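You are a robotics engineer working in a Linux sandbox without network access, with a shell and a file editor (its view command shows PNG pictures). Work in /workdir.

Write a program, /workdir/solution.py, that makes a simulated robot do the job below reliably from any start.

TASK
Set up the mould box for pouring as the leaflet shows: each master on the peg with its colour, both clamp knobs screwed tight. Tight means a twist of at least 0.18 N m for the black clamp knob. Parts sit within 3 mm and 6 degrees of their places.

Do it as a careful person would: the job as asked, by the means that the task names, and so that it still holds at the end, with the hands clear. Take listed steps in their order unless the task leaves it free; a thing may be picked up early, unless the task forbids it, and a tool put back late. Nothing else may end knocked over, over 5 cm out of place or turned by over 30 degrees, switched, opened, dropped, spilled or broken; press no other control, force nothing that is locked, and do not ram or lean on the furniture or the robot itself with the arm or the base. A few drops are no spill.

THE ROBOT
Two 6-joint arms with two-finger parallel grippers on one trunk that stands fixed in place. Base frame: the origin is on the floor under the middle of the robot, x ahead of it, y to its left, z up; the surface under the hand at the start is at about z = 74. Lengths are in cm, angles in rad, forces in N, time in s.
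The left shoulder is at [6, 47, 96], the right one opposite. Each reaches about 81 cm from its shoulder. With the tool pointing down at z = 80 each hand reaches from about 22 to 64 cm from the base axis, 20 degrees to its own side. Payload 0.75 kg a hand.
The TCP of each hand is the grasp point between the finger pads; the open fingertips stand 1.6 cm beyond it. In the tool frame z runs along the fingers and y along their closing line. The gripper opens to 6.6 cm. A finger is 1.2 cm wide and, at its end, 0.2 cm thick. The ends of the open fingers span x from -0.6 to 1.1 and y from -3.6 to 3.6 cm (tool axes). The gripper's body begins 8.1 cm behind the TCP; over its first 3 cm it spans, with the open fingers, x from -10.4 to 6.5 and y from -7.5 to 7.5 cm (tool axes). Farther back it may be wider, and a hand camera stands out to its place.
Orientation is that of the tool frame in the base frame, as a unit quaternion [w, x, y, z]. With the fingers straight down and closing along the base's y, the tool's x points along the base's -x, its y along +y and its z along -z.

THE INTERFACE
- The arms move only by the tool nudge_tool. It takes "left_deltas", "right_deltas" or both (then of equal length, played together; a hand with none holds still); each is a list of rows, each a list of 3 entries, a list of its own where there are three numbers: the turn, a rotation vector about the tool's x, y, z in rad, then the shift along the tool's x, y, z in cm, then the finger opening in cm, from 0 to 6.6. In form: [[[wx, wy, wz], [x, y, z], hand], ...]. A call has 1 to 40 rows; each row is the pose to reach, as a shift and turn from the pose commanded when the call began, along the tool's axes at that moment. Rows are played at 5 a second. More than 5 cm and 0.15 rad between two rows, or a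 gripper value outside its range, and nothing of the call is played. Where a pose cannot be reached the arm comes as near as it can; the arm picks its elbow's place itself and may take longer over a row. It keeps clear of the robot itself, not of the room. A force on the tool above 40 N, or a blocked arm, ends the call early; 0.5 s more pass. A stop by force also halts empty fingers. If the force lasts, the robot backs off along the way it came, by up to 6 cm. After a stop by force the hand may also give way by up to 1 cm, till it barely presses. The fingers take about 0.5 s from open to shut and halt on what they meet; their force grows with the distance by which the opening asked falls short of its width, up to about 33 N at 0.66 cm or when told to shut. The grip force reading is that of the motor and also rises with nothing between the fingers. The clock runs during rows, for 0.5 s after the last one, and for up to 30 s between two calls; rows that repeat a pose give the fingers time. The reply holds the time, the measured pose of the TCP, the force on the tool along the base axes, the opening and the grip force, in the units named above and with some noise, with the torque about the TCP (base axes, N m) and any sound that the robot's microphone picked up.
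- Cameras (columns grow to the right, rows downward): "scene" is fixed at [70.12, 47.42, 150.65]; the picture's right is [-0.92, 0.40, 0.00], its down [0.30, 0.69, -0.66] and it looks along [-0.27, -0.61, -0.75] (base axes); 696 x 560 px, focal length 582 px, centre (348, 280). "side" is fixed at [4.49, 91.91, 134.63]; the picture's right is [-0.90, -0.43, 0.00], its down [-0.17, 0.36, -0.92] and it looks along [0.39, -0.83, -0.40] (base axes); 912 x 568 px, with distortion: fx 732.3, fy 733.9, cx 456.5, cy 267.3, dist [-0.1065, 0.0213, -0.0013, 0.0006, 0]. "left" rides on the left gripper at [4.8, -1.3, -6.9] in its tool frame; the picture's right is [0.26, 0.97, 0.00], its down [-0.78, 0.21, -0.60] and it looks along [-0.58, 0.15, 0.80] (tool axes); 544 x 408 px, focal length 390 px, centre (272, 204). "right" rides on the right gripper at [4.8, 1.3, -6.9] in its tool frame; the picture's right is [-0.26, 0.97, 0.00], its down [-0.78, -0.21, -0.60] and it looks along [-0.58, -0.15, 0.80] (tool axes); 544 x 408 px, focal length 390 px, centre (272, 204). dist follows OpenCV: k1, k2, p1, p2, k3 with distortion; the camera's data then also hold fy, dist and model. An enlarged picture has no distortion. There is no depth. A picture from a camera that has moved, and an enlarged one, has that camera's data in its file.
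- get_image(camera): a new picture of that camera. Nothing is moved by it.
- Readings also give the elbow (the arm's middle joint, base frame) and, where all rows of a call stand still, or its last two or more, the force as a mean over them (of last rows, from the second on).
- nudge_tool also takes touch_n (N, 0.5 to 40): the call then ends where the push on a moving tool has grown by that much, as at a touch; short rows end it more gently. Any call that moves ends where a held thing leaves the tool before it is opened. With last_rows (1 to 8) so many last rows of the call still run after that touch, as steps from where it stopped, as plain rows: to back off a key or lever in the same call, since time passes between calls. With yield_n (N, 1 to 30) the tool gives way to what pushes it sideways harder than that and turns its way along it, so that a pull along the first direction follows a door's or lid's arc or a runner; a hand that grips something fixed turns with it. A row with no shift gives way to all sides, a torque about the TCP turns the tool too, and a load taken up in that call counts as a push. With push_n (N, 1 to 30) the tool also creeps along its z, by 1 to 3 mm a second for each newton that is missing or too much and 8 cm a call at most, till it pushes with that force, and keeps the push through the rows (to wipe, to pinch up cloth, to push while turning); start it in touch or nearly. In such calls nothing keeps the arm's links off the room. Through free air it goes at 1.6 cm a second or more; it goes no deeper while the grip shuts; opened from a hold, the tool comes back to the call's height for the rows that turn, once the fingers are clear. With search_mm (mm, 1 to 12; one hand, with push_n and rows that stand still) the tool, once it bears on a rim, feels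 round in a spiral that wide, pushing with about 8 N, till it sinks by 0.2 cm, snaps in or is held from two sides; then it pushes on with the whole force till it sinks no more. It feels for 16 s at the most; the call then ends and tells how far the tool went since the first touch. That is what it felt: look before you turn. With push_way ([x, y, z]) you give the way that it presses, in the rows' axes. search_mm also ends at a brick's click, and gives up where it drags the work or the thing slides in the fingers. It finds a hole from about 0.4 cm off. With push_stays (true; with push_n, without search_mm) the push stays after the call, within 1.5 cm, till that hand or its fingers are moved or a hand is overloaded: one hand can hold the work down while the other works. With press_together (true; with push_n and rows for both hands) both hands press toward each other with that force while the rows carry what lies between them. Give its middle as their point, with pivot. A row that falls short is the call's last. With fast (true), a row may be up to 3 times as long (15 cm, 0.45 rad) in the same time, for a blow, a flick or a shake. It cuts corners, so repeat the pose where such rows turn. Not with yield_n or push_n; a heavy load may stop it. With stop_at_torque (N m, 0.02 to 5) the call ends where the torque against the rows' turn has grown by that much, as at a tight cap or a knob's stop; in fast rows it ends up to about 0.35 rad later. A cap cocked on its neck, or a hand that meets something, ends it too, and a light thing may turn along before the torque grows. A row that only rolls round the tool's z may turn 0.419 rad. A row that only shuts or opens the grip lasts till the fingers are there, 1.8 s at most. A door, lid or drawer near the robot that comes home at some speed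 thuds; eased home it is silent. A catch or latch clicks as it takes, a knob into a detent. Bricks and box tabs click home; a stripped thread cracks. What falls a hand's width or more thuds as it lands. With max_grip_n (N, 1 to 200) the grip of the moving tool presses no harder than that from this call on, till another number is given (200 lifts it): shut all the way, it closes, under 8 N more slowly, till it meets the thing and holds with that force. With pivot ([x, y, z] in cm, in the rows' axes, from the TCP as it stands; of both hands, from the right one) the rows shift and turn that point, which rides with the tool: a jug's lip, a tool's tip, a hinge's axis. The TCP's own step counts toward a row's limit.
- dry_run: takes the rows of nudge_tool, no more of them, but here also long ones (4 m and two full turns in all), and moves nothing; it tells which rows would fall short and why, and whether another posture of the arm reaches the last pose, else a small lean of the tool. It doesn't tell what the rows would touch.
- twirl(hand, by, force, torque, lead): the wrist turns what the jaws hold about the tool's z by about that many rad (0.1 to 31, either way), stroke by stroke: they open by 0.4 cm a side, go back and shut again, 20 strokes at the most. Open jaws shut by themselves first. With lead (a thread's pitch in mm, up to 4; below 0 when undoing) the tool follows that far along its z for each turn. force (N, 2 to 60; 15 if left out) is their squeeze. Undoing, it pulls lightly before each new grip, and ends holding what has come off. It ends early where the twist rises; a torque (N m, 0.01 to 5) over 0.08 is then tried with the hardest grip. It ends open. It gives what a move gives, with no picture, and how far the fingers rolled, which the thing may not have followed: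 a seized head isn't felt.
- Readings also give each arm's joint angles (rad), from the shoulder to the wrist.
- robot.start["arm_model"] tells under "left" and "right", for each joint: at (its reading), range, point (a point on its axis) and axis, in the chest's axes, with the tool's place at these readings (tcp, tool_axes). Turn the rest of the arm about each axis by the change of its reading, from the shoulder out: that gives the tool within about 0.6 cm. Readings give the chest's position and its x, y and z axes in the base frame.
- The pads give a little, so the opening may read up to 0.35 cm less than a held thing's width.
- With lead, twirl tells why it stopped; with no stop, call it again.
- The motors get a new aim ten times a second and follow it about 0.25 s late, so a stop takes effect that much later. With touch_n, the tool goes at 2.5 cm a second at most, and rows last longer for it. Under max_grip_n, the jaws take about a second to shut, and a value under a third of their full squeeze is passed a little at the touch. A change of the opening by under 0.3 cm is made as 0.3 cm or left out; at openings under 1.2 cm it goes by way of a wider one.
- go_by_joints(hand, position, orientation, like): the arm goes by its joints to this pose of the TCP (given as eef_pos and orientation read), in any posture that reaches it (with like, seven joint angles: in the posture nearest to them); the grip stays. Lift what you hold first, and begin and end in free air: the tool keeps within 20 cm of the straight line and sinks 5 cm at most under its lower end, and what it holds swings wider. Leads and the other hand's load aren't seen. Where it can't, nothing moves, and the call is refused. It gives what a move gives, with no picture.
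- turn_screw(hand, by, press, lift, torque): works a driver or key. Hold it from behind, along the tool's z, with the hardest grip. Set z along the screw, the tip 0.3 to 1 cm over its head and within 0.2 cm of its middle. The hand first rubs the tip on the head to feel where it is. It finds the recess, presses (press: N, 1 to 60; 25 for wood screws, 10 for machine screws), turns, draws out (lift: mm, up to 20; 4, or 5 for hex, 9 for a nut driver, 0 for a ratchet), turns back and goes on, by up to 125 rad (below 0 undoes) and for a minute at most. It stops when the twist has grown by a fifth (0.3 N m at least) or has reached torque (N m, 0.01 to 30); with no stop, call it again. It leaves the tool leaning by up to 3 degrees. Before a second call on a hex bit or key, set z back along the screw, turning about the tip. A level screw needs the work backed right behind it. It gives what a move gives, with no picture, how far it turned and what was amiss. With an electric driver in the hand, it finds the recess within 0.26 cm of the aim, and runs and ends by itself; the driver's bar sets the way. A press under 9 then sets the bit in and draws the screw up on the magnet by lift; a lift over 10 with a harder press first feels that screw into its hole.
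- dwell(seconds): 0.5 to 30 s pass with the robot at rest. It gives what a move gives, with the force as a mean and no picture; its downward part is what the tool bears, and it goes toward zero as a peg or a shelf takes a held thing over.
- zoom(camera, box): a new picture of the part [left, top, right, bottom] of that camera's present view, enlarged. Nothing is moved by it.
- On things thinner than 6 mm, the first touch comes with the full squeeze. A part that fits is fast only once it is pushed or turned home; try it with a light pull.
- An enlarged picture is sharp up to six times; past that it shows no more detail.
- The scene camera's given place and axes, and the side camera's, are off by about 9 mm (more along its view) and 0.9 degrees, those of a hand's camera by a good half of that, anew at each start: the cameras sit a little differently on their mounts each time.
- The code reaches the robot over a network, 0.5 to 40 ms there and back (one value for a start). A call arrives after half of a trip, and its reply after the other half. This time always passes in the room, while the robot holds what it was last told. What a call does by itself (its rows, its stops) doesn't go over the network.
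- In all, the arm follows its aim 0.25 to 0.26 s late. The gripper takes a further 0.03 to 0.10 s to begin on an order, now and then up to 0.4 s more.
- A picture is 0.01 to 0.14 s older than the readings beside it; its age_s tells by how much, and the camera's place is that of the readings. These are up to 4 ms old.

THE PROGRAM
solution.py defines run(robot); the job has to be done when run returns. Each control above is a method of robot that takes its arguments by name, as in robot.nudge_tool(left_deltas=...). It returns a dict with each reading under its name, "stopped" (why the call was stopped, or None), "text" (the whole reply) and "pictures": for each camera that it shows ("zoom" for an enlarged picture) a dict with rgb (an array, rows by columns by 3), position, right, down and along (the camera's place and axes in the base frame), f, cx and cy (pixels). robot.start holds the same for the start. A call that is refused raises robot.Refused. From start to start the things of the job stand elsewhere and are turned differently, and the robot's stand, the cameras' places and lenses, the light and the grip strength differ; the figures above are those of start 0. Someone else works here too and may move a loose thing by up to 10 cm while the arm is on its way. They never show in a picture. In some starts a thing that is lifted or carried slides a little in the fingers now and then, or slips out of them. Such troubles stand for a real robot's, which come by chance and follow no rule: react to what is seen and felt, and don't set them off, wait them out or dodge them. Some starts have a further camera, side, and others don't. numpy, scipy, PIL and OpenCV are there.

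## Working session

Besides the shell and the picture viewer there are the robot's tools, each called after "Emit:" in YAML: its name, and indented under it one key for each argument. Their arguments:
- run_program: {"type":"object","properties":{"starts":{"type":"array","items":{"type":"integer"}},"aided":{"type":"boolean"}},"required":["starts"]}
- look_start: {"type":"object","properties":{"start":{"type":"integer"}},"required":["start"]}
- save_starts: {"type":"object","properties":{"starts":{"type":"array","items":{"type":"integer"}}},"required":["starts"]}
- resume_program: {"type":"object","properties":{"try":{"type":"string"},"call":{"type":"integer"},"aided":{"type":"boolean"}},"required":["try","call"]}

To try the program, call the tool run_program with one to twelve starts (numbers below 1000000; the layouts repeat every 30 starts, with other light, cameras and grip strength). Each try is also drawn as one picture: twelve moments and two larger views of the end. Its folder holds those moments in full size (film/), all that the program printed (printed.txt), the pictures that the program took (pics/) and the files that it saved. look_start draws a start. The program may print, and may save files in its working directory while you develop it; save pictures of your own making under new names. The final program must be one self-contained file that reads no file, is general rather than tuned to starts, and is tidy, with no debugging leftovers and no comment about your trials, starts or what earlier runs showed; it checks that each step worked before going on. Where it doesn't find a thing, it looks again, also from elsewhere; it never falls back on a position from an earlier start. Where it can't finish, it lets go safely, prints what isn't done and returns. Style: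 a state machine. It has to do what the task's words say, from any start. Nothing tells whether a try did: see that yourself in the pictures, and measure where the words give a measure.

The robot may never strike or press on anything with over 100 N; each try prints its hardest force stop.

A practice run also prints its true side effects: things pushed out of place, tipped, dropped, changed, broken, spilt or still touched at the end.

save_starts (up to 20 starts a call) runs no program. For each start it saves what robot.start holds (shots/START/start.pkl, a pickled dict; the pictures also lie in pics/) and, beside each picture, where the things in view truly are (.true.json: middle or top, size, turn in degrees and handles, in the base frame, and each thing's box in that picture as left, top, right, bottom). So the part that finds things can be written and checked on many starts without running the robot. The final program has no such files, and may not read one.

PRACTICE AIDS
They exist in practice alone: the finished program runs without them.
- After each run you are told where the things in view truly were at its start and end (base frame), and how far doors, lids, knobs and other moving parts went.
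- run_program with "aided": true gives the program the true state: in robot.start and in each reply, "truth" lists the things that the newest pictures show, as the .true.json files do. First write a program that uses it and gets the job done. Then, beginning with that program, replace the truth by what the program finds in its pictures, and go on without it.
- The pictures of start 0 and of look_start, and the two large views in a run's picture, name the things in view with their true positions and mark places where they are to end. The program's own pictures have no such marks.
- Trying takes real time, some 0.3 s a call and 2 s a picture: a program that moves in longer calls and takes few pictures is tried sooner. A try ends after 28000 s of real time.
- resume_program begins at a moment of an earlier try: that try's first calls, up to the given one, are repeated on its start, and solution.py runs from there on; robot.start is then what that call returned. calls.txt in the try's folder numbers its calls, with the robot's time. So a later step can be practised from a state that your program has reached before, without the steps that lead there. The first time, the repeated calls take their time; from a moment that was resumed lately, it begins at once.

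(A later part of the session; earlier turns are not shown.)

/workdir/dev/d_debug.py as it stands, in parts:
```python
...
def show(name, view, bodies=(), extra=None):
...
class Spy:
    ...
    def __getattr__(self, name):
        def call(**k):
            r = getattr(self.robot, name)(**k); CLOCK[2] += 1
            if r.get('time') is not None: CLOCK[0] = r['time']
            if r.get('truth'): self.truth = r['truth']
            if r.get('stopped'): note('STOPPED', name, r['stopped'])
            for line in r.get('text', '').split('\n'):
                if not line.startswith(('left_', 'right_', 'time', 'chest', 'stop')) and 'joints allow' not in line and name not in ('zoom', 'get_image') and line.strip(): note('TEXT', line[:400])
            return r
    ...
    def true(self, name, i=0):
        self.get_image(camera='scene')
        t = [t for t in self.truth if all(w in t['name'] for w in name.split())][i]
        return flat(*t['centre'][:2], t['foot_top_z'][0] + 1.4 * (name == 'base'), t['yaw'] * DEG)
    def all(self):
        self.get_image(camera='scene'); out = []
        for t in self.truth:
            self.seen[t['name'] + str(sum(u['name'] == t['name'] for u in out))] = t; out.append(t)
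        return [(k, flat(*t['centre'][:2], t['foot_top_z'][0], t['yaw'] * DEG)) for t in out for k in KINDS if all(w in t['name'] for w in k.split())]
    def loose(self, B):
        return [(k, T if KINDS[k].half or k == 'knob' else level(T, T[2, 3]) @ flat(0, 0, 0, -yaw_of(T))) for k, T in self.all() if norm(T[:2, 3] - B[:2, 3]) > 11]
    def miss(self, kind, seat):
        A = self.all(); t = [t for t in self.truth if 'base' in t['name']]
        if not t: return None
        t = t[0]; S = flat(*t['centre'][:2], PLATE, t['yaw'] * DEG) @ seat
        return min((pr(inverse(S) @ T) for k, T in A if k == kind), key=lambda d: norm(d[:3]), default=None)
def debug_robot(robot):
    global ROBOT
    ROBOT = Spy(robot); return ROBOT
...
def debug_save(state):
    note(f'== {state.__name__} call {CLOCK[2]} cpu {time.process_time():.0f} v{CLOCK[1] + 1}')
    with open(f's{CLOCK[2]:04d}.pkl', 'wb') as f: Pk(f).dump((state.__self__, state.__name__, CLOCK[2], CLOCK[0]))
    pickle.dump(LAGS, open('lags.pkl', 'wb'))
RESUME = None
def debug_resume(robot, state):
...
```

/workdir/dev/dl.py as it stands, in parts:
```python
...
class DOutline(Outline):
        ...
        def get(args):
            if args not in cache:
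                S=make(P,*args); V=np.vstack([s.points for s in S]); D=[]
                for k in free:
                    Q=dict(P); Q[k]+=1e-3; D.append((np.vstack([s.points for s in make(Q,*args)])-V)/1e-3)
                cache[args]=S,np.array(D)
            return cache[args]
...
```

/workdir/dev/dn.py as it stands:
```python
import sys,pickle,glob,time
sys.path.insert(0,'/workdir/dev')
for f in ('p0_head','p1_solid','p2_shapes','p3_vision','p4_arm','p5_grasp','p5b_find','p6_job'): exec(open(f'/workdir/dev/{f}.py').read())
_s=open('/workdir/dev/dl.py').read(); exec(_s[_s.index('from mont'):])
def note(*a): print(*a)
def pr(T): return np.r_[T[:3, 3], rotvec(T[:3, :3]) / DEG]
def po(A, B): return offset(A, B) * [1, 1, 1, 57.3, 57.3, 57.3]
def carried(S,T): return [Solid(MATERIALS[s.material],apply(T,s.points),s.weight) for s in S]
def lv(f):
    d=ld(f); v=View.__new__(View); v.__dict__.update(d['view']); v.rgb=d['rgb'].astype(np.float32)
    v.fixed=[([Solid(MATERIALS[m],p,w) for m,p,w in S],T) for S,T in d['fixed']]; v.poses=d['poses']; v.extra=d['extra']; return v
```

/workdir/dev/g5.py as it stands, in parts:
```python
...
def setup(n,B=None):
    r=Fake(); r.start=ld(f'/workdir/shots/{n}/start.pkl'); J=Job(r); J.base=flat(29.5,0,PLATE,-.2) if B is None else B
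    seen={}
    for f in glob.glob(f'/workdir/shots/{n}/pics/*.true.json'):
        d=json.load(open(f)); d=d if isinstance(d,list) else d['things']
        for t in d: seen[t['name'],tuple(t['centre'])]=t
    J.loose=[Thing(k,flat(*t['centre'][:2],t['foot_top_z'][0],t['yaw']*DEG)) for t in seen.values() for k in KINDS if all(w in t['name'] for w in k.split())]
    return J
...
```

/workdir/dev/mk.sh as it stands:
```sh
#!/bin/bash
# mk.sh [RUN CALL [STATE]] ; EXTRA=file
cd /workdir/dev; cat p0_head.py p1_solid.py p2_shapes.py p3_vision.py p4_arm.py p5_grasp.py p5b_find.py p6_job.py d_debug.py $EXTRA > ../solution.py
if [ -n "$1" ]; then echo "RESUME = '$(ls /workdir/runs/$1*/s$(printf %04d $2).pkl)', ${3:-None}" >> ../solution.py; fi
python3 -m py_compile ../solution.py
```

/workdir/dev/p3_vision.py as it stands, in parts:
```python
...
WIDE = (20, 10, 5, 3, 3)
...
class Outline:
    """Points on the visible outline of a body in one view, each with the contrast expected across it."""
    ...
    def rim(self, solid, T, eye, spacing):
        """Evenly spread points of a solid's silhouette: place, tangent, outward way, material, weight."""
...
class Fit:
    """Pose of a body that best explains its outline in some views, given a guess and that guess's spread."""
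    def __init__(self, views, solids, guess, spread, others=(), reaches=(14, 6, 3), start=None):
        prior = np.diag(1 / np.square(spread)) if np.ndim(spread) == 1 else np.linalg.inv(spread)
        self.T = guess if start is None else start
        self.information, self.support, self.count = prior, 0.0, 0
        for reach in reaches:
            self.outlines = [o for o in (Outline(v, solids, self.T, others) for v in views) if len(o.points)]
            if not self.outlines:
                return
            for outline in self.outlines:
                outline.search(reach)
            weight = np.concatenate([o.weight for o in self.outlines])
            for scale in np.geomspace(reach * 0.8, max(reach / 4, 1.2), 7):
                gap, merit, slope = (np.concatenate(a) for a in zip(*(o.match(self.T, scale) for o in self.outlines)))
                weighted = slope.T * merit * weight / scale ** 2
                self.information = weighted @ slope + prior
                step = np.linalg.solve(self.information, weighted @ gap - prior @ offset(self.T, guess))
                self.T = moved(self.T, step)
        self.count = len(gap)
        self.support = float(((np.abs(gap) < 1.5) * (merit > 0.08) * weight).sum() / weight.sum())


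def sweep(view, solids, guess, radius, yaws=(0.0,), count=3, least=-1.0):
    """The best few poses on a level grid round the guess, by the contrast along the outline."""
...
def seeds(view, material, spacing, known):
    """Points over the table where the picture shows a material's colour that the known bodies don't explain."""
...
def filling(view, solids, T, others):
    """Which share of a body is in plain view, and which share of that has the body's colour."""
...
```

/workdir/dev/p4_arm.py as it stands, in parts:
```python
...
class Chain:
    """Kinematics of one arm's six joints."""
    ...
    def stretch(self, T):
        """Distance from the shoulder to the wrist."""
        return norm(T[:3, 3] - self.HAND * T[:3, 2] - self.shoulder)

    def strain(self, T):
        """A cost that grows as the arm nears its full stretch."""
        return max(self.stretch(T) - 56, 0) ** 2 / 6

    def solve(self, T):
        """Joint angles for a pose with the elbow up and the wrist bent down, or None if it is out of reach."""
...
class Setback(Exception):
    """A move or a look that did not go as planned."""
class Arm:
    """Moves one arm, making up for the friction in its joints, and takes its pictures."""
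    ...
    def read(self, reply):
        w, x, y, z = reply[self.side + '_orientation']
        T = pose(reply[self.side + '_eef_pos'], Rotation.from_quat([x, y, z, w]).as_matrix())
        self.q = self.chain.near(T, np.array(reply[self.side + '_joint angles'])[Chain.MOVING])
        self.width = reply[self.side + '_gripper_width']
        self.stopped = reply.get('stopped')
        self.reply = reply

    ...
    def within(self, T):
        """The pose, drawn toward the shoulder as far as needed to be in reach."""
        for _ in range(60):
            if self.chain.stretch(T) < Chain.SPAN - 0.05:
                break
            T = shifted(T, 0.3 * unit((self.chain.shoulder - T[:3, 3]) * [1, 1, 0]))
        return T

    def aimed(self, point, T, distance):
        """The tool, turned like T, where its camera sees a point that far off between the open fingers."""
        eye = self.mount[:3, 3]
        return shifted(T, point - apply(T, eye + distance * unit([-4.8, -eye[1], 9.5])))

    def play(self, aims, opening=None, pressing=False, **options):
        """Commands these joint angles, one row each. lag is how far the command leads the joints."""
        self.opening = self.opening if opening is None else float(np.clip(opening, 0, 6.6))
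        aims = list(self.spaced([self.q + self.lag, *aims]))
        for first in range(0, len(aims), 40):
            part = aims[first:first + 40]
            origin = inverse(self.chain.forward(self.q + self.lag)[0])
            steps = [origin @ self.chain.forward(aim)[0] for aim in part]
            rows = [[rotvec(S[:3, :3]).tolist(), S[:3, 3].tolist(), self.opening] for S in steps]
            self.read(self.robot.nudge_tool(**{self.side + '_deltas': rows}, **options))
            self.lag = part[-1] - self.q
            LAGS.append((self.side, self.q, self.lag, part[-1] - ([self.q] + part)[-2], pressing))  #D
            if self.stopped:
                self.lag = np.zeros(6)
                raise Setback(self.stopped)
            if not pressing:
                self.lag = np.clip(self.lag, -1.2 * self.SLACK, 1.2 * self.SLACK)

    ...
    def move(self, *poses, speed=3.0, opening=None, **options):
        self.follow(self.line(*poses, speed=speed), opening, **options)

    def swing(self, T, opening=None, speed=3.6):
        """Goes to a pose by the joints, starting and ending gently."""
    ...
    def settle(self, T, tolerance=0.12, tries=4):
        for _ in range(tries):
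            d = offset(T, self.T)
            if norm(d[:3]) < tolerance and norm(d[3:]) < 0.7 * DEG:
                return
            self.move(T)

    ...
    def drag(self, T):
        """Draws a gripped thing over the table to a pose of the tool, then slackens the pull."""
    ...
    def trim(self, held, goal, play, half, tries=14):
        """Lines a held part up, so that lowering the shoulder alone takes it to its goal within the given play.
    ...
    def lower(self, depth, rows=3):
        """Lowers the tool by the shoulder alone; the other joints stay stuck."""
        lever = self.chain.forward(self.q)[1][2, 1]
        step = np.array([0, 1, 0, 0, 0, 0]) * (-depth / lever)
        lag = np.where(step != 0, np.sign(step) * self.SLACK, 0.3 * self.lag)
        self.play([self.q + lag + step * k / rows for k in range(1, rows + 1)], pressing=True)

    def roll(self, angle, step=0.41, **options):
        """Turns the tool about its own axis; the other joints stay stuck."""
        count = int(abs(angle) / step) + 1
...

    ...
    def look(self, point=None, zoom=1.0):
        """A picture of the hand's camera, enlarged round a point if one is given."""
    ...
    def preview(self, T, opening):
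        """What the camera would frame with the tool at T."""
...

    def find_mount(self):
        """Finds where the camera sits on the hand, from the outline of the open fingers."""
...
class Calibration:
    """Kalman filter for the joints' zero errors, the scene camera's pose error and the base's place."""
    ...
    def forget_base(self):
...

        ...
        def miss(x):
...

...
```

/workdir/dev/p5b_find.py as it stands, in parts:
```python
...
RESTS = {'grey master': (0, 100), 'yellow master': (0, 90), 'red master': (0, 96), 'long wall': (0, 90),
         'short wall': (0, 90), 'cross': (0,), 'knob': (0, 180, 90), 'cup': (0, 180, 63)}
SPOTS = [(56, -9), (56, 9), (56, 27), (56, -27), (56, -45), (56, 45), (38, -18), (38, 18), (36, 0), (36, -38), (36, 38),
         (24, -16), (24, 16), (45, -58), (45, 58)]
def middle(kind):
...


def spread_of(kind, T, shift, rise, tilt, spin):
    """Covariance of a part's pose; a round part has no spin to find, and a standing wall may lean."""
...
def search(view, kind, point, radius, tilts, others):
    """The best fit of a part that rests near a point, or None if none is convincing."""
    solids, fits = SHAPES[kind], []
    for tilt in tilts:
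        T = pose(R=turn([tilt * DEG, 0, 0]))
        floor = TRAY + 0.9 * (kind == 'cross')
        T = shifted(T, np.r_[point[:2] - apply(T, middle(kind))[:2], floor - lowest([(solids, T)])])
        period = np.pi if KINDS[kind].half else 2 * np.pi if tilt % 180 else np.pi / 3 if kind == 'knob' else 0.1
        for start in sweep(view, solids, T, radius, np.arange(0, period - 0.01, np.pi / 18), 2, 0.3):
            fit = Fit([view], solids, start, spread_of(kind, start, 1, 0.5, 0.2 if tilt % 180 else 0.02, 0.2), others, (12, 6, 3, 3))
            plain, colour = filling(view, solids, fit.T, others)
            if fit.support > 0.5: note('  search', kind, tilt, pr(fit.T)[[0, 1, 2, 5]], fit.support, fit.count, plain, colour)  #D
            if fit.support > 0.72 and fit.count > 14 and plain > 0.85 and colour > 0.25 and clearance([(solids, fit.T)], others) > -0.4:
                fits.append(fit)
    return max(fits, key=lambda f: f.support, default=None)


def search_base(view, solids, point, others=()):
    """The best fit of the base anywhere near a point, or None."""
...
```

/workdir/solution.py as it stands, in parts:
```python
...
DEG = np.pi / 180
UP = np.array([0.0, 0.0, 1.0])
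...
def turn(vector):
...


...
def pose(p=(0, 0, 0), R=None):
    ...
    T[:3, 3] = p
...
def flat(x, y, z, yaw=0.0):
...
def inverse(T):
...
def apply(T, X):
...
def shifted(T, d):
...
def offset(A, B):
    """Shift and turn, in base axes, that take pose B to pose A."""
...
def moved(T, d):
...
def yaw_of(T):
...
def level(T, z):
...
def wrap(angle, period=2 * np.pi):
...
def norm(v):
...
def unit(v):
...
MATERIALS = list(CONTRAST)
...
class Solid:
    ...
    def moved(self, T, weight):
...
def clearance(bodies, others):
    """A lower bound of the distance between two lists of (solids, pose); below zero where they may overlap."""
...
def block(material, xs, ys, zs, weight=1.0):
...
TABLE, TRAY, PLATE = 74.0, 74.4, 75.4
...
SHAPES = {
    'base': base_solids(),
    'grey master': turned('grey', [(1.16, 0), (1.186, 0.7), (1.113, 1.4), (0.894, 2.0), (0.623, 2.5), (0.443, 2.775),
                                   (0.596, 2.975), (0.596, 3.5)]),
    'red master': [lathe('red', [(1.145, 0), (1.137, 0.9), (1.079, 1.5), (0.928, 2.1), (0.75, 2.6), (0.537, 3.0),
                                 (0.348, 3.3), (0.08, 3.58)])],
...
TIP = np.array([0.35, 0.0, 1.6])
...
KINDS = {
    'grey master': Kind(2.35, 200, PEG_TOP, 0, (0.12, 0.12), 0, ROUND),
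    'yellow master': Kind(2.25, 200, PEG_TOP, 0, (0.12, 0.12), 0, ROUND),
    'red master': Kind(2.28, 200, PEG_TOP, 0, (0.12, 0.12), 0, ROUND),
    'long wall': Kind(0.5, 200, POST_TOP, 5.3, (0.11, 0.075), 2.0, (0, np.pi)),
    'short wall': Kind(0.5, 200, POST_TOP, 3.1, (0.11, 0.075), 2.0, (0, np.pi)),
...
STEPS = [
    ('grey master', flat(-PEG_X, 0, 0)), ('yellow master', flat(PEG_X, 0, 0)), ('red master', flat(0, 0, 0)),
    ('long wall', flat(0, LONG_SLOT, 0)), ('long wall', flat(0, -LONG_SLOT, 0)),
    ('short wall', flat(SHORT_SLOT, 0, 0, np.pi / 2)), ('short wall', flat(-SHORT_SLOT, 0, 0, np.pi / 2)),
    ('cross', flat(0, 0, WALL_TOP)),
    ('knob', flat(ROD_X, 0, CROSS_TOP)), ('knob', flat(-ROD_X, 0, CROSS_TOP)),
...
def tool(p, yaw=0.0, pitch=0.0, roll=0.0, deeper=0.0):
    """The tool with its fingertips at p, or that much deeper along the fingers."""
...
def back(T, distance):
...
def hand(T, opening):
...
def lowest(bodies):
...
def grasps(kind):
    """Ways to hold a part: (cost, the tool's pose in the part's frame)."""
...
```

```bash
cd /workdir/dev; python3 - <<'E'
def sub(f,a,b,n=1):
    s=open(f).read(); assert s.count(a)>=1,(f,a); open(f,'w').write(s.replace(a,b) if n==0 else s.replace(a,b,n))
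f='p3_vision.py'
sub(f,'''        self.count = len(gap)
        self.support = float(((np.abs(gap) < 1.5) * (merit > 0.08) * weight).sum() / weight.sum())
''','''        self.points, self.hits = np.vstack([o.points for o in self.outlines]), (np.abs(gap) < 1.5) & (merit > 0.08)
        self.count, self.support = len(gap), float(self.hits @ weight / weight.sum())
''')
f='p5b_find.py'
sub(f,'''            plain, colour = filling(view, solids, fit.T, others)
            if fit.support > 0.5: note('  search', kind, tilt, pr(fit.T)[[0, 1, 2, 5]], fit.support, fit.count, plain, colour)  #D
            if fit.support > 0.72 and fit.count > 14 and plain > 0.85 and colour > 0.25 and clearance([(solids, fit.T)], others) > -0.4:
                fits.append(fit)
''','''            if fit.support < 0.68 or fit.count < 15:
                continue
            plain, colour = filling(view, solids, fit.T, others)
            ends = [fit.hits[side * fit.points[:, 0] > solids[0].high[0] - 0.05] for side in (-1, 1) if KINDS[kind].half]
            whole = all(len(hits) < 4 or hits.mean() > 0.4 for hits in ends)
            note('  search', kind, tilt, pr(fit.T)[[0, 1, 2, 5]], fit.support, fit.count, plain, colour, whole)  #D
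            if whole and plain > 0.85 and colour > 0.25 and clearance([(solids, fit.T)], others) > -0.4:
                fits.append(fit)
''')
E
cat > p6_job.py <<'E'


# ---------------------------------------------------------------- the workbench

STATION = np.array([28.6, -0.3])
CRUISE = 84.5
BASE = SHAPES['base']
PLATFORM = [block('finger', (-30, 17), (-70, 70), (TABLE, 83.3))], np.eye(4)


class Thing:
    """A part, its pose as last seen and, while it is held, its arm and its pose in the tool frame."""

    def __init__(self, kind, T):
        self.kind, self.T = kind, T
        self.arm = self.held = None

    @property
    def body(self):
        return SHAPES[self.kind], self.arm.T @ self.held if self.arm else self.T


class Bench:
    """What is known of the things on the table, and the looks, plans and moves that the states are made of."""

    def __init__(self, robot):
        self.arms = {side: Arm(robot, side) for side in ('left', 'right')}
        self.calibration = Calibration(self.arms)
        self.base = None
        self.loose = []
        self.done = set()
        self.step = self.thing = self.seat = self.rise = None
        self.missed = []

    def other(self, arm):
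        return self.arms['left' if arm.side == 'right' else 'right']

    def load(self, arm):
        return self.thing if self.thing and self.thing.arm is arm else None

    def holds(self):
        width = self.thing.arm.width
        return width > 0.12 and abs(width + 0.1 - KINDS[self.thing.kind].width) < 0.5

    def missing(self):
        """The kinds of part that are still to be fitted and whose place is not known."""
        wanted = collections.Counter(kind for k, (kind, _) in enumerate(STEPS) if k not in self.done)
        return list(wanted - collections.Counter(t.kind for t in self.loose))

    def box(self, B=None):
        """The base and the parts that are in place."""
        B = self.base if B is None else B
        return [(BASE, B)] + [(SHAPES[STEPS[k][0]], B @ STEPS[k][1]) for k in sorted(self.done)]

    def assembly(self):
        """The base and the parts in place as one body."""
        return BASE + [solid.moved(STEPS[k][1], 0.2) for k in sorted(self.done) for solid in SHAPES[STEPS[k][0]]]

    def around(self, thing=None):
        return [t.body for t in self.loose if t is not thing] + self.box()

    def goal(self, rise, aside=(0, 0)):
        """The tool's pose for the held part that far over its seat."""
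        return self.base @ self.seat @ pose([*aside, rise]) @ inverse(self.thing.held)

    def progress(self):
        """The current part's pose relative to its seat."""
        return inverse(self.base @ self.seat) @ self.thing.body[1]

    # ------------------------------------------------------------ moving about

    def raised(self, arm, T):
        """The pose, lifted so that the hand and its load pass over everything on the table."""
        thing = self.load(arm)
        bodies = [hand(T, 6.6)] + ([(SHAPES[thing.kind], T @ thing.held)] if thing else [])
        return arm.within(shifted(T, max(CRUISE - lowest(bodies), 0) * UP))

    def travel(self, arm, T, opening=6.6):
        start, end = self.raised(arm, arm.T), self.raised(arm, T)
        if start[2, 3] > arm.T[2, 3] + 0.5:
            arm.move(start)
        arm.swing(end, None if self.load(arm) else opening)
        if end[2, 3] > T[2, 3] + 0.1:
            arm.move(T)

    def park(self, arm):
        T = tool((33, 36 * arm.sign, 94))
        if norm(offset(T, arm.T)[:3]) > 3:
            self.travel(arm, T)

    def make_room(self, arm, T):
        """Parks the other arm if it is near the place where this one is to go."""
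        other = self.other(arm)
        if arm.sign * (T[1, 3] - other.T[1, 3]) < 22 or arm.sign * T[1, 3] < 4:
            self.park(other)

    def watch(self, worker, part, grasp, distance):
        """Puts the other arm's camera beside the base where it sees most of a part, clear of the hand at work."""
        arm, working, options = self.other(worker), hand(part[1] @ grasp, 3.0), []
        for yaw, pitch in itertools.product((1.0, 1.3, 1.6, 1.9, 2.2, 2.5), (0.35, 0.55)):
            T = arm.aimed(self.base[:3, 3] + 3.5 * UP, tool(yaw=-arm.sign * yaw, pitch=pitch), distance)
            own = hand(T, 6.6)
            if arm.chain.solve(T) is not None and lowest([own]) > CRUISE and clearance([own], [working]) > 2.9:
                count = len(Outline(arm.preview(T, 6.6), *part, self.box() + [working], spacing=2).points)
                options.append((count * (1.2 if norm(offset(T, arm.T)[:3]) < 2 else 1), T))
        if not options:
            raise Setback('no place to watch the base from')
        T = max(options, key=lambda o: o[0])[1]
        if norm(offset(T, arm.T)[:3]) > 2:
            if worker.sign * (worker.T[1, 3] - self.base[1, 3]) < 4:
                self.park(worker)
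            self.travel(arm, T)

    # ------------------------------------------------------------ seeing

    def overlook(self, point, distance=38):
        """A picture of the table round a point, by the arm that is better placed."""
        options, point = [], np.r_[point[:2], TABLE + 1]
        for arm, share, pitch in itertools.product(self.arms.values(), (0.5, 1, 0), (0, 0.2, -0.2, 0.4, -0.4)):
            way = point - arm.chain.shoulder
            T = arm.aimed(point, tool(yaw=share * np.arctan2(way[1], way[0]), pitch=pitch), distance)
            if T[0, 3] > 23 and arm.chain.solve(T) is not None:
                options.append((norm(way) / 15 + abs(pitch) + abs(share - 0.5) + arm.chain.strain(T), arm, T))
        if not options:
            return None
        _, arm, T = min(options, key=lambda o: o[0])
        self.make_room(arm, T)
        self.travel(arm, T)
        return arm.look()

    def see_base(self, view, others=()):
        """Fits the base in a picture, searching round its last known place if need be."""
        solids = self.assembly()
        fit = Fit([view], solids, self.base, [1, 1, 1, 0.03, 0.03, 0.1], others, WIDE)
        if fit.support < 0.75:
            starts = sweep(view, solids, self.base, 11, np.arange(-5, 6) * 0.12)
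            fit = max([fit] + [Fit([view], solids, T, [1, 1, 1, 0.03, 0.03, 0.1], others, WIDE) for T in starts], key=lambda f: f.support)
        note('base', fit.support, fit.count, po(fit.T, self.base)); show('base', view, [(solids, fit.T), *others])  #D
        return fit if fit.support > 0.6 else None

    def learn(self, arm):
        """Looks at the base, and learns from it where the base and the hand truly are."""
        view = arm.look()
        fit = self.see_base(view)
        if fit:
            self.base = self.calibration.learn(arm.side, view, fit)
        return fit is not None

    def see(self, arm, thing):
        """Looks at a loose part where it was last seen; tells whether it is still there."""
        view, solids, others = arm.look(), SHAPES[thing.kind], self.around(thing)
        tilt = 0.01 if abs(thing.T[2, 2]) > 0.98 else 0.1
        spread = spread_of(thing.kind, thing.T, 1, 0.3, tilt, 0.1)
        fits = [Fit([view], solids, thing.T, spread, others, WIDE)]
        if fits[0].support < 0.7:
            fits += [Fit([view], solids, T, spread, others, WIDE) for T in sweep(view, solids, thing.T, 2.5)]
        fit = max(fits, key=lambda f: f.support)
        note('see', thing.kind, fit.support, fit.count, po(fit.T, thing.T)); show(thing.kind, view, [(solids, fit.T), *others])  #D
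        if fit.support > 0.5:
            thing.T = fit.T
        return fit.support > 0.5

    def fit_held(self, views, others, spread):
        """Fits the current part near where it should be, or farther off if it has slid in the fingers."""
        thing = self.thing
        solids, guess = thing.body
        fit = Fit(views, solids, guess, spread, others, WIDE)
        if thing.arm and fit.support < 0.75:
            axes = np.kron(np.eye(2), thing.arm.T[:3, :3])
            slide = spread + axes @ np.diag(np.square([0.5, 0.05, 0.5, 0.003, 0.15, 0.003])) @ axes.T
            slid = Fit(views, solids, guess, slide, others, (30, *WIDE))
            note('  slid?', fit.support, slid.support, po(slid.T, fit.T))  #D
            if slid.support > fit.support + 0.12:
                return slid
        return fit

    def measure(self, arm, spread):
        """Finds the base and the current part from both hands at once; tells whether both were seen."""
        thing, watcher = self.thing, self.other(arm)
        far, near = watcher.look(self.base[:3, 3] + 3.5 * UP, 1.6), arm.look()
        far.fixed += [hand(near.tool, arm.width)]
        seen = self.see_base(far, [thing.body])
        if seen is None:
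            raise Setback('the base is not where it was')
        base = Fit([near], self.assembly(), seen.T, [0.15, 0.15, 0.15, 0.005, 0.005, 0.005], [thing.body], WIDE)
        self.base = base.T if base.support > 0.6 else seen.T
        far.T = self.base @ inverse(seen.T) @ far.T
        far.fixed[0] = far.fixed[0][0], self.base @ inverse(seen.T) @ far.tool
        fit = self.fit_held([far, near], self.box(), spread)
        note('measure near base', base.support, base.count, po(base.T, seen.T), thing.kind, fit.support, fit.count, po(fit.T, thing.body[1]))  #D
        show('far', far, [(SHAPES[thing.kind], fit.T), *self.box()]); show('near', near, [(SHAPES[thing.kind], fit.T), *self.box()])  #D
        if fit.support > 0.35:
            thing.T = fit.T
            thing.held = inverse(arm.T) @ fit.T
        return fit.support > 0.35

    # ------------------------------------------------------------ planning

    def seats(self, arm, kind, grasp):
        """Ways to bring a part, held so, to its seat: (cost, the part's pose in the base's frame, rise at release)."""
        found = []
        for yaw in KINDS[kind].turns:
            seat = STEPS[self.step][1] @ flat(0, 0, 0, yaw)
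            T = self.base @ seat @ grasp
            q = arm.chain.solve(shifted(T, (KINDS[kind].entry + 1) * UP))
            if q is None:
                continue
            for rise in np.arange(0, KINDS[kind].drop + 0.1, 0.5):
                body = hand(shifted(T, rise * UP), KINDS[kind].width + 0.7)
                gap = min(clearance([body], self.around(self.thing) + [PLATFORM]), lowest([body]) - PLATE + 0.2)
                if gap > 0.25:
                    blind = 0.0 if KINDS[kind].half else max(-(seat @ grasp)[:2, 0] @ seat[:2, 3], 0) / 4
                    cost = 0.6 * rise + 0.6 / gap + 0.2 * abs(q[5]) + 0.1 * abs(q[5] - arm.q[5]) + blind + arm.chain.strain(T)
                    found.append((cost, seat, rise))
                    break
        return found

    def plan(self, thing):
        """The best arm, grasp and sideways lean for taking a part to its seat, or None."""
        kind, options, plans, seating = KINDS[thing.kind], [], [], {}
        for arm in self.arms.values():
            for cost, grasp in grasps(thing.kind):
                for lean in (0, 4, -4, 8, -8, 12, -12, 16, -16) if 'wall' in thing.kind else (0,):
                    grip = pose(apply(grasp, TIP))
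                    leaning = grip @ pose(R=turn([lean * DEG, 0, 0])) @ inverse(grip) @ grasp
                    T = thing.T @ leaning
                    if T[2, 2] < -0.5 and arm.chain.stretch(shifted(T, 5 * UP)) < Chain.SPAN:
                        tried = sum(norm(offset(T, X) * [0.2, 0.2, 0.2, 1, 1, 1]) < 0.4 for X in self.missed)
                        options.append((cost + abs(lean) / 3 + arm.chain.strain(T) + 2 * tried, arm, grasp, leaning))
        for cost, arm, grasp, leaning in sorted(options, key=lambda o: o[0]):
            if plans and cost + 1 > min(p[0] for p in plans):
                break
            T = thing.T @ leaning
            q = arm.chain.solve(T)
            if q is None or lowest([hand(T, 6.6)]) < TABLE + 0.05:
                continue
            gap = clearance([hand(back(T, d), kind.width + 1.6) for d in (0, 3)], self.around(thing) + [PLATFORM])
            if gap > 0.2:
                alike = arm.side, *(grasp if kind.half else grasp[2]).round(2).flat
                if alike not in seating:
                    seating[alike] = min((s[0] for s in self.seats(arm, thing.kind, grasp)), default=None)
                if seating[alike] is not None:
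                    plans.append((cost + 0.6 / gap + 0.3 * abs(q[5]) + seating[alike], arm, grasp, leaning))
        return min(plans, key=lambda p: p[0])[1:] if plans else None

    def within_reach(self):
        """Whether each seat lies in reach of the arm on whose side its part waits."""
        for kind, seat in STEPS:
            arm = self.arms['right' if kind in ('cross', 'knob', 'cup') else 'left']
            if arm.chain.stretch(tool(apply(self.base @ seat, [0, 0, 6 if 'wall' in kind else 3]))) > Chain.SPAN - 0.5:
                return False
        return -1.7 < self.base[0, 3] - STATION[0] < 3

    def plan_drag(self):
        """The arm, its grasp on a post and the base's poses on the way to the station."""
        B, options = self.base, []
        askew = wrap(yaw_of(B) + 0.2, np.pi)
        goals = [flat(*STATION, PLATE, yaw_of(B) - askew + np.clip(askew, -0.15, 0.15))]
        if B[0, 3] > STATION[0] + 3:
            goals.insert(0, flat(STATION[0] + 1, B[1, 3], PLATE, yaw_of(B)))
        for arm, sx, sy, k, pitch in itertools.product(self.arms.values(), (-1, 1), (-1, 1), range(4), (0, 0.2, -0.2, 0.4, -0.4, 0.6, -0.6)):
            grasp = tool((5.9 * sx, 3.68 * sy, 2.6), k * np.pi / 2, pitch)
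            count, last = -1, None
            for G in [B] + goals:
                q = arm.chain.solve(shifted(G @ grasp, 5 * UP))
                if q is None or (last is not None and abs(q[5] - last[5]) > 2.6) or clearance([hand(G @ grasp, 3.2)], [PLATFORM]) < 0.5:
                    break
                count, last = count + 1, q
            if count > 0 and clearance([hand(grasp, 3.2)], self.box(np.eye(4))) > 0.25:
                lever, way = apply(B @ grasp, TIP)[:2] - B[:2, 3], unit(goals[0][:2, 3] - B[:2, 3])
                trailing = -0.4 * lever @ way if len(goals) > 1 else 0
                options.append((-3 * count + 3 * abs(pitch) + trailing, arm, grasp, goals[:count]))
        if not options:
            raise Setback('no grasp on the base')
        return min(options, key=lambda o: o[0])[1:]
E
cat > p7_states.py <<'E'


# ---------------------------------------------------------------- the job

class Job(Bench):
    """The state machine. Each state is a method that returns the next one; a Setback leads to recover."""

    def __init__(self, robot):
        super().__init__(robot)
        self.calibrated = False
        self.hint = None
        self.setbacks = 0
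        self.worker = None

    def prepare(self):
        """Finds where each camera sits on its hand."""
        for arm in self.arms.values():
            for x, y in ((33, 36), (32, 26), (27, 20)):
                self.travel(arm, tool((x, y * arm.sign, 94)))
                if arm.find_mount():
                    break
        return self.find_base

    def find_base(self):
        spots = SPOTS if self.base is None else [self.base[:2, 3], *sorted(SPOTS, key=lambda s: norm(s - self.base[:2, 3]))]
        for spot in spots:
            view = self.overlook(spot)
            fit = view and search_base(view, self.assembly(), spot)
            if fit:
                show('base', view, [(BASE, fit.T)])  #D
                self.base = level(fit.T, PLATE)
                self.calibration.forget_base()
                return self.bring_base
        raise Setback('the base is not to be seen')

    def bring_base(self):
        """Draws the base by a post out from between the trays to where both arms reach it."""
        if self.within_reach():
            return self.next_step if self.calibrated else self.calibrate
        planned = self.base
        arm, grasp, goals = self.plan_drag()
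        note('drag', arm.side, pr(grasp), [pr(G)[[0, 1, 5]] for G in goals])  #D
        self.park(self.other(arm))
        self.travel(arm, arm.within(back(planned @ grasp, 12)))
        if not self.learn(arm):
            return self.find_base
        if norm(offset(self.base, planned)[:3]) > 3:
            self.calibration.forget_base()
            return self.bring_base
        T = self.base @ grasp
        arm.move(back(T, 3.5), opening=3.2)
        arm.move(T, speed=1.5)
        arm.grip(0, max_grip_n=200)
        note('post width', arm.width, po(arm.T, T))  #D
        if abs(arm.width - 1.85) > 0.4:
            raise Setback('missed the post')
        try:
            for G in goals:
                arm.drag(G @ grasp)
        finally:
            self.base = level(arm.T @ inverse(grasp), PLATE)
            self.calibration.forget_base()
        arm.grip(3.2)
        arm.move(back(arm.T, 3), speed=1.5)
        self.travel(arm, arm.within(arm.aimed(self.base[:3, 3], tool(yaw=-arm.sign * 0.7), 30)))
        return self.bring_base if self.learn(arm) else self.find_base

    def calibrate(self):
        """Looks at the base from several sides with each hand, which tells the errors of the joints' readings."""
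        for arm in self.arms.values():
            self.park(self.other(arm))
            for yaw, distance, pitch, x, y in ((0, 26, 0, 0, 3), (1.57, 24, -0.35, -2, 0), (2.15, 28, 0.55, 0, 0)):
                point = self.base[:3, 3] + [x, y * arm.sign, 0]
                self.travel(arm, arm.within(arm.aimed(point, tool(yaw=-arm.sign * yaw, pitch=pitch), distance)))
                if not self.learn(arm):
                    return self.find_base
        note('zero', [a.zero / DEG for a in self.arms.values()], pr(self.base), pr(ROBOT.true('base')))  #D
        self.calibrated = True
        return self.survey

    def survey(self):
        """Looks over the table, from the likeliest spot outward, till each part that is still to be fitted is found."""
        if self.hint is None:
            looks = [(spot, 1) for spot in [(56, -27), (56, -43), (56, -12), (56, 12), (56, 27), (56, 40)]]
        else:
            looks = [(self.hint, 3)]
        looks += [(spot, 3) for spot in sorted(SPOTS, key=lambda s: norm(s - (STATION if self.hint is None else self.hint)))]
        for spot, rests in looks:
            view = self.overlook(spot) if self.missing() else None
            for kind in self.missing() if view else ():
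                radius = 0.8 * KINDS[kind].half + 1.5
                for point in seeds(view, MATERIALS[SHAPES[kind][0].material], radius, self.around()):
                    fit = kind in self.missing() and search(view, kind, point, radius, RESTS[kind][:rests], self.around())
                    if fit:
                        self.loose.append(Thing(kind, fit.T))
                        note('FOUND', kind, pr(fit.T), 'true', ROBOT.nearest(kind, fit.T))  #D
            if view: show('survey', view, [t.body for t in self.loose[::-1]])  #D
        self.hint = None
        return self.next_step

    def next_step(self):
        self.thing = None
        self.step = next((k for k in range(len(STEPS)) if k not in self.done), None)
        if self.step is None:
            return self.finish
        things = [t for t in self.loose if t.kind == STEPS[self.step][0]]
        if not things:
            raise Setback(f'the {STEPS[self.step][0]} is not to be seen')
        self.thing = min(things, key=lambda t: t.T[0, 3] - 100 * t.T[2, 2])
        return self.pick

    def mislaid(self):
        """Forgets the current part's place, and looks for it there first."""
        self.hint = self.thing.body[1][:2, 3]
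        self.loose.remove(self.thing)
        self.thing = None
        return self.survey

    def pick(self):
        thing, kind = self.thing, KINDS[self.thing.kind]
        plan = self.plan(thing)
        if plan is None:
            note('NO PLAN', thing.kind, pr(thing.T))  #D
            return self.give_up
        arm, grasp, leaning = plan
        note('plan', thing.kind, arm.side, 'tip', apply(grasp, TIP), 'way', grasp[:3, 2], 'lean', po(leaning, grasp)[3:], arm.chain.stretch(thing.T @ leaning))  #D
        _, self.seat, self.rise = min(self.seats(arm, thing.kind, grasp), key=lambda s: s[0])
        planned = thing.T
        T = planned @ leaning
        top = max(apply(planned, s.points)[:, 2].max() for s in SHAPES[thing.kind])
        clear = (top + 0.9 - apply(T, TIP)[2]) / -T[2, 2]
        self.make_room(arm, T)
        self.travel(arm, arm.within(arm.aimed(apply(planned, middle(thing.kind)), T, 22)), kind.width + 3)
        if not self.see(arm, thing):
            return self.mislaid
        arm.move(arm.within(back(thing.T @ leaning, clear)))
        if not self.see(arm, thing):
            return self.mislaid
        if norm(offset(thing.T, planned) * [1, 1, 1, 5, 5, 5]) > 1.5:
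            return self.pick
        T = thing.T @ leaning
        self.missed.append(T)
        arm.move(back(T, clear), opening=kind.width + 1.6)
        arm.move(T, speed=1.2)
        arm.settle(T, 0.3, 1)
        leans = norm(offset(leaning, grasp)[3:]) > 0.01
        arm.grip(0, max_grip_n=6 if leans else kind.grip)
        note('at grasp', po(arm.T, T), 'width', arm.width)  #D
        thing.arm, thing.held = arm, inverse(arm.T @ inverse(leaning) @ grasp) @ thing.T
        thing.held[1, 3] = 0
        arm.move(shifted(arm.T, 1.6 * UP), speed=0.8)
        if leans:
            arm.grip(0, max_grip_n=kind.grip)
        arm.move(arm.within(shifted(arm.T, 4.5 * UP)), speed=1.5)
        if not self.holds():
            raise Setback(f'missed the {thing.kind}')
        self.missed.pop()
        view = arm.look()
        fit = self.fit_held([view], (), np.diag(np.square([0.2, 0.2, 0.2, 0.01, 0.01, 0.02 if kind.half else 1e-3])))
        note('in hand', arm.width, fit.support, fit.count, po(fit.T, thing.body[1])); show('held', view, [(SHAPES[thing.kind], fit.T)])  #D
        if fit.support > 0.6 and not kind.half:
            thing.held = inverse(arm.T) @ fit.T
        return self.carry

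    def carry(self):
        thing, kind, arm = self.thing, KINDS[self.thing.kind], self.thing.arm
        grasp = inverse(thing.held)
        _, self.seat, self.rise = min(self.seats(arm, thing.kind, grasp), key=lambda s: s[0], default=(0, self.seat, self.rise))
        note('seat', pr(self.seat), self.rise)  #D
        entering = self.base @ shifted(self.seat, kind.entry * UP)
        self.watch(arm, (SHAPES[thing.kind], entering), grasp, 30 + 2 * min(self.setbacks, 4))
        self.travel(arm, self.raised(arm, self.goal(kind.entry + 1.5)))
        view = self.other(arm).look()
        view.fixed += [hand(arm.T, arm.width)]
        seen = self.see_base(view, [thing.body])
        if seen is None:
            raise Setback('the base is not where it was')
        if norm(offset(seen.T, self.base) * [1, 1, 0, 0, 0, 10]) > 1.5:
            self.base = level(seen.T, PLATE)
            return self.carry
        arm.move(self.goal(kind.entry + 1.5))
        if not self.holds():
            raise Setback(f'lost the {thing.kind}')
        return self.insert

    def insert(self):
        """Lines the part up just over its guide and lowers it lightly; lifts and aims again where it bears on a rim."""
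        thing, kind, arm = self.thing, KINDS[self.thing.kind], self.thing.arm
        spread = np.diag(np.square([0.3, 0.3, 0.3, 0.03, 0.03, 0.03] if kind.half else [0.1, 0.1, 0.1, 0.004, 0.004, 1e-3]))
        self.measure(arm, spread)
        for attempt in range(12):
            reach = 0.7 * np.sqrt(max(attempt - 1, 0)) if not kind.half else 0.5 * np.sqrt(max(attempt - 2, 0)) * (attempt % 2)
            aside = np.multiply(kind.play, reach) * [np.cos(2.4 * attempt), np.sin(2.4 * attempt)]
            for _ in range(3):
                arm.move(self.goal(kind.entry + 0.5, aside), speed=1.0)
                if 0.25 < self.progress()[2, 3] - kind.entry < 0.9:
                    break
            arm.trim(thing.held, self.goal(kind.entry, aside) @ thing.held, kind.play, kind.half)
            before = self.progress()
            arm.lower(before[2, 3] - kind.entry + 1.0, 4)
            note('PECK', thing.kind, attempt, aside, pr(before), '->', pr(self.progress()), arm.reply[arm.side + '_force'])  #D
            if not self.holds():
                raise Setback(f'lost the {thing.kind}')
            if not kind.half and self.progress()[2, 3] < kind.entry - 0.45:
                return self.screw if thing.kind == 'knob' else self.seat_part
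            if (kind.half or attempt % 3 == 0) and self.measure(arm, spread):
                depth = kind.entry - apply(self.progress(), [(-kind.half, 0, 0), (kind.half, 0, 0)])[:, 2]
                note('SEEN', pr(self.progress()), 'depth', depth, 'true', ROBOT.miss(thing.kind, self.seat))  #D
                if depth.min() > 0.45:
                    return self.screw if thing.kind == 'knob' else self.seat_part
                if not kind.half and attempt == 0:
                    # The height at which the part bears tells its distance from the camera better than its outline does.
                    ray = unit(thing.body[1][:3, 3] - (arm.T @ arm.mount)[:3, 3])
                    thing.held = inverse(arm.T) @ shifted(thing.body[1], ray * np.clip(depth[0], -0.4, 0.2) / ray[2])
                    spread[:3, :3] = 0.01 * (np.eye(3) - 0.999 * np.outer(ray, ray))
        raise Setback(f'the {thing.kind} does not go in')

    def seat_part(self):
        thing, arm = self.thing, self.thing.arm
        arm.move(self.goal(self.rise), speed=0.6)
        note('home', pr(self.progress()), arm.reply[arm.side + '_force'])  #D
        thing.arm, thing.T, self.worker = None, self.base @ self.seat, arm
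        arm.grip(arm.width + 0.8)
        arm.move(shifted(arm.T, 5 * UP), speed=1.5)
        return self.check

    def screw(self):
        """Runs the knob down with a light grip, stroke by stroke, then tightens it slowly with a firm one."""
        thing, arm = self.thing, self.thing.arm
        def rep(tag):  #D
            r = arm.reply  #D
            note(tag, pr(self.progress()), 'w', arm.width, r[arm.side + '_force'], 'twist', arm.twist, 'q5', arm.q[5], 'true', ROBOT.miss('knob', self.seat), pr(ROBOT.true('base'))[[0, 1, 5]])  #D
        arm.lower(self.progress()[2, 3] - 0.3, 2)
        arm.grip(0, max_grip_n=8)
        rep('down')  #D
        for stroke in range(12):
            arm.roll(2.75 - arm.rolled, stop_at_torque=0.08)
            rep('stroke')  #D
            if arm.stopped:
                break
            self.regrip(8)
            rep('regrip')  #D
        self.regrip(200)
        rep('regrip')  #D
        for k in range(12):  #D
            arm.roll(0.08, 0.04)  #D
            rep('tighten')  #D
            if arm.twist > 0.3:  #D
                break  #D
        arm.play([arm.q])
        rep('relaxed')  #D
        thing.T = thing.body[1]
        arm.grip(4.2)
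        thing.arm, self.worker = None, arm
        arm.move(shifted(arm.T, 4 * UP), speed=1.5)
        return self.check

    def regrip(self, force):
        """Lets go of the knob, turns back by whole lobes and takes it again."""
        thing, arm = self.thing, self.thing.arm
        thing.T, thing.arm = thing.body[1], None
        arm.grip(4.2)
        arm.roll(-np.pi / 3 * int((arm.rolled + 2.9) / (np.pi / 3)))
        view = arm.look()  #D
        fit = Fit([view], *thing.body, [0.3, 0.3, 0.15, 0.005, 0.005, 0.3], self.box(), WIDE)  #D
        note('knob', fit.support, fit.count, po(fit.T, thing.T), 'in tool', pr(inverse(arm.T) @ fit.T)); show('knob', view, [(SHAPES['knob'], fit.T), *self.box()])  #D
        arm.grip(0, max_grip_n=force)
        thing.arm, thing.held = arm, inverse(arm.T) @ thing.T

    def check(self):
        """Looks whether the part sits in its place; if not, it is taken up again."""
        thing, kind = self.thing, KINDS[self.thing.kind]
        spread = np.diag(np.square([0.3, 0.3, 0.5, 0.05, 0.05, 0.05 if kind.half else 0.5 if thing.kind == 'knob' else 1e-3]))
        if not self.measure(self.worker, spread):
            return self.mislaid
        ends = apply(self.progress(), [(-kind.half, 0, 0), (kind.half, 0, 0)])
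        note('CHECK', thing.kind, pr(self.progress()), ends[:, 2], 'true', ROBOT.miss(thing.kind, self.seat))  #D
        if thing.kind != 'knob' and (ends[:, 2].max() > 0.55 or norm(self.progress()[:2, 3]) > 0.6):
            raise Setback(f'the {thing.kind} is not home')
        self.loose.remove(thing)
        self.done.add(self.step)
        self.setbacks = 0
        return self.next_step

    def recover(self):
        """Brings both hands back into free air, and takes the job up where it stands."""
        self.setbacks += 1
        if self.setbacks > 5:
            return self.give_up
        lost = self.thing and self.thing.arm and not self.holds()
        if lost:
            self.thing.T, self.thing.arm = self.thing.body[1], None
        self.withdraw()
        if lost:
            return self.mislaid
        if self.thing and self.thing.arm:
            return self.carry
        if not self.calibrated:
            return self.find_base
        return self.survey

    def withdraw(self):
        """Lifts the hands straight up, opening an empty one a little first, and parks them."""
        for arm in self.arms.values():
            if lowest([hand(arm.T, arm.width)]) < CRUISE - 0.5:
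                if not self.load(arm):
                    arm.grip(max(arm.width, 0.6) + 0.8)
                arm.move(self.raised(arm, arm.T), speed=1.5)
        for arm in sorted(self.arms.values(), key=lambda a: -a.sign * a.T[1, 3]):
            self.park(arm)

    def give_up(self):
        left = [kind for k, (kind, _) in enumerate(STEPS) if k not in self.done]
        print('Not done:', ', '.join(left))
        return None

    def finish(self):
        self.withdraw()
        print('The mould box is set up.')
        return None


def run(robot):
    robot = debug_robot(robot)  #D
    job = Job(robot)
    state = job.prepare
    state = debug_resume(robot, state); job = state.__self__  #D
    while state:
        debug_save(state)  #D
        try:
            state = state()
        except Setback as setback:
            note('SETBACK', setback)  #D
            state = job.recover
E
python3 - <<'E'
def sub(f,a,b,n=1):
    s=open(f).read(); assert s.count(a)>=1,(f,a); open(f,'w').write(s.replace(a,b) if n==0 else s.replace(a,b,n))
f='d_debug.py'
sub(f,'''    def loose(self, B):
        return [(k, T if KINDS[k].half or k == 'knob' else level(T, T[2, 3]) @ flat(0, 0, 0, -yaw_of(T))) for k, T in self.all() if norm(T[:2, 3] - B[:2, 3]) > 11]
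''','''    def nearest(self, kind, T):
        c = apply(T, middle(kind)); t = min((t for t in self.truth or [] if all(w in t['name'] for w in kind.split())), key=lambda t: norm(t['centre'] - c), default=None)
        return t and (t['centre'] - c, t.get('size'))
''')
sub(f,'''        self.get_image(camera='scene')
        t = [t for t in self.truth if all(w in t['name'] for w in name.split())][i]
''','''        if not self.truth: return np.eye(4)
        self.get_image(camera='scene')
        t = [t for t in self.truth if all(w in t['name'] for w in name.split())]
        if not t: return np.eye(4)
        t = t[i]
''')
sub(f,'''    def miss(self, kind, seat):
''','''    def miss(self, kind, seat):
        if not self.truth: return None
''')
sub(f,"line.startswith(('left_', 'right_', 'time', 'chest', 'stop'))","line.startswith(('left_', 'right_', 'time', 'chest', 'stop', 'stops'))")
sub(f,"    pickle.dump(LAGS, open('lags.pkl', 'wb'))\n","")
sub('p4_arm.py',"            LAGS.append((self.side, self.q, self.lag, part[-1] - ([self.q] + part)[-2], pressing))  #D\n","")
sub('mk.sh','p6_job.py','p6_job.py p7_states.py')
sub('dn.py',"'p6_job')","'p6_job','p7_states')")
E
./mk.sh; df -h /workdir | tail -1; du -sh /workdir/runs; python3 -m pyflakes ../solution.py 2>&1 | head
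```

```text
/dev/vda        252G  3.2G   79G   4% /
1.6G	/workdir/runs
python3.13: No module named pyflakes
```

```bash
cd /workdir/dev; cat > g7.py <<'E'
exec(open('/workdir/dev/g5.py').read().split("if __name__")[0])
J=setup(0)
J.travel=lambda arm,T,o=6.6: print(arm.side, pr(T)[:3].round(0), T[:3,2].round(1), end=' ')
J.make_room=lambda *a: None
for a in J.arms.values(): a.look=lambda: 1
for s in SPOTS+[(28,0),(20,0),(20,10),(66,0),(68,20)]: print(s, J.overlook(s))
for n in range(30):
    J=setup(n); t=[t for f in glob.glob(f'/workdir/shots/{n}/pics/*.true.json') for d in [json.load(open(f))] for t in (d if isinstance(d,list) else d['things']) if 'base' in t['name']][0]
    B=J.base; J.base=flat(*t['centre'][:2],PLATE,t['yaw']*DEG); a,g,G=J.plan_drag(); J.base=B
    J.done=set(range(7)); J.step=7; J.thing=[t for t in J.loose if t.kind=='cross'][0]; J.loose=[t for t in J.loose if t.kind in('cross','knob','cup')]; p=J.plan(J.thing)
    print(n,a.side[0],len(G),p and round(np.degrees(np.arccos(-p[1][2,2]))),end=' | ')
E
python3 g7.py
```

```text
right [ 39. -11.  99.] [ 0.2  0.1 -1. ] (56, -9) 1
left [39. 11. 99.] [ 0.2 -0.1 -1. ] (56, 9) 1
left [ 43.  26. 102.] [ 0.  0. -1.] (56, 27) 1
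right [ 43. -26. 102.] [ 0.  0. -1.] (56, -27) 1
right [ 44. -42. 102.] [ 0.  0. -1.] (56, -45) 1
left [ 44.  42. 102.] [ 0.  0. -1.] (56, 45) 1
right [ 25. -19. 102.] [ 0.  0. -1.] (38, -18) 1
left [ 25.  19. 102.] [ 0.  0. -1.] (38, 18) 1
right [ 24.  -3. 102.] [ 0.  0. -1.] (36, 0) 1
right [ 23. -37. 102.] [ 0.  0. -1.] (36, -38) 1
left [ 23.  37. 102.] [ 0.  0. -1.] (36, 38) 1
right [ 23. -13. 104.] [-0.4  0.  -0.9] (24, -16) 1
left [ 23.  13. 104.] [-0.4  0.  -0.9] (24, 16) 1
right [ 33. -53. 102.] [ 0.  0. -1.] (45, -58) 1
left [ 33.  53. 102.] [ 0.  0. -1.] (45, 58) 1
(28, 0) None
(20, 0) None
(20, 10) None
right [44. -4. 95.] [ 0.4  0.1 -0.9] (66, 0) 1
left [50. 20. 99.] [ 0.2 -0.  -1. ] (68, 20) 1
0 r 2 None | 1 r 2 None | 2 r 2 None | 3 r 2 None | 4 r 2 None | 5 r 2 None | 6 r 2 None | 7 r 2 None | 8 r 2 None | 9 r 2 None | 10 r 2 None | 11 l 2 None | 12 r 2 None | 13 r 2 None | 14 r 2 None | 15 r 2 None | 16 r 2 None | 17 r 2 None | 18 r 2 None | 19 l 1 None | 20 r 2 None | 21 r 2 None | 22 l 2 None | 23 r 2 None | 24 r 2 None | 25 r 2 None | 26 l 2 None | 27 r 2 None | 28 r 2 None | 29 r 2 None | 
```

```bash
cd /workdir/dev; cat > g8.py <<'E'
exec(open('/workdir/dev/g5.py').read().split("if __name__")[0])
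J=setup(0)
J.done=set(range(7)); J.step=7; J.thing=[t for t in J.loose if t.kind=='cross'][0]; print([(t.kind,t.T[:3,3]) for t in J.loose])
a=J.arms['right']
for c,g in grasps('cross')[:1]:
    T=J.thing.T@g; print(pr(T), a.chain.solve(T), lowest([hand(T,6.6)]), [round(clearance([hand(T,6.6)],[b]),2) for b in J.around(J.thing)+[PLATFORM]])
    T=J.base@STEPS[7][1]@g; print(pr(T), a.chain.solve(T), [round(clearance([hand(T,5.7)],[b]),2) for b in J.around(J.thing)+[PLATFORM]])
E
python3 g8.py | cut -c1-900
```

```text
[('grey master', array([48. ,  5.8, 74.4])), ('red master', array([48. , 18.2, 74.4])), ('yellow master', array([48. , 12. , 74.4])), ('long wall', array([66. , 15.5, 74.4])), ('short wall', array([55.5, 17.5, 74.4])), ('long wall', array([61. , 15.5, 74.4])), ('short wall', array([55.5,  7.5, 74.4])), ('cross', array([ 61.7, -43.3,  75.3])), ('cup', array([ 48. , -38.8,  74.5])), ('knob', array([ 48.8, -45.6,  74.4])), ('knob', array([ 49.6, -51.8,  74.4]))]
[ 61.96 -43.53  76.63  63.92 168.27   0.  ] [0.06 0.98 0.97 0.   1.19 0.79] 75.03 [3.0, 3.0, 3.0, 3.0, 3.0, 3.0, 3.0, 3.0, 3.0, 3.0, 3.0, 3.0, 3.0, 3.0, 3.0, 3.0, 3.0, 3.0, 3.0]
[  29.8     0.17   81.93   46.5  -173.89   -0.  ] [1.1  0.77 1.2  0.   1.18 0.58] [3.0, 3.0, 3.0, 3.0, 3.0, 3.0, 3.0, 3.0, 3.0, 3.0, np.float64(2.33), np.float64(1.73), np.float64(2.21), np.float64(2.97), np.float64(-0.27), np.float64(-0.27), np.float64(2.02), np.float64(2.14), 3.0]
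```

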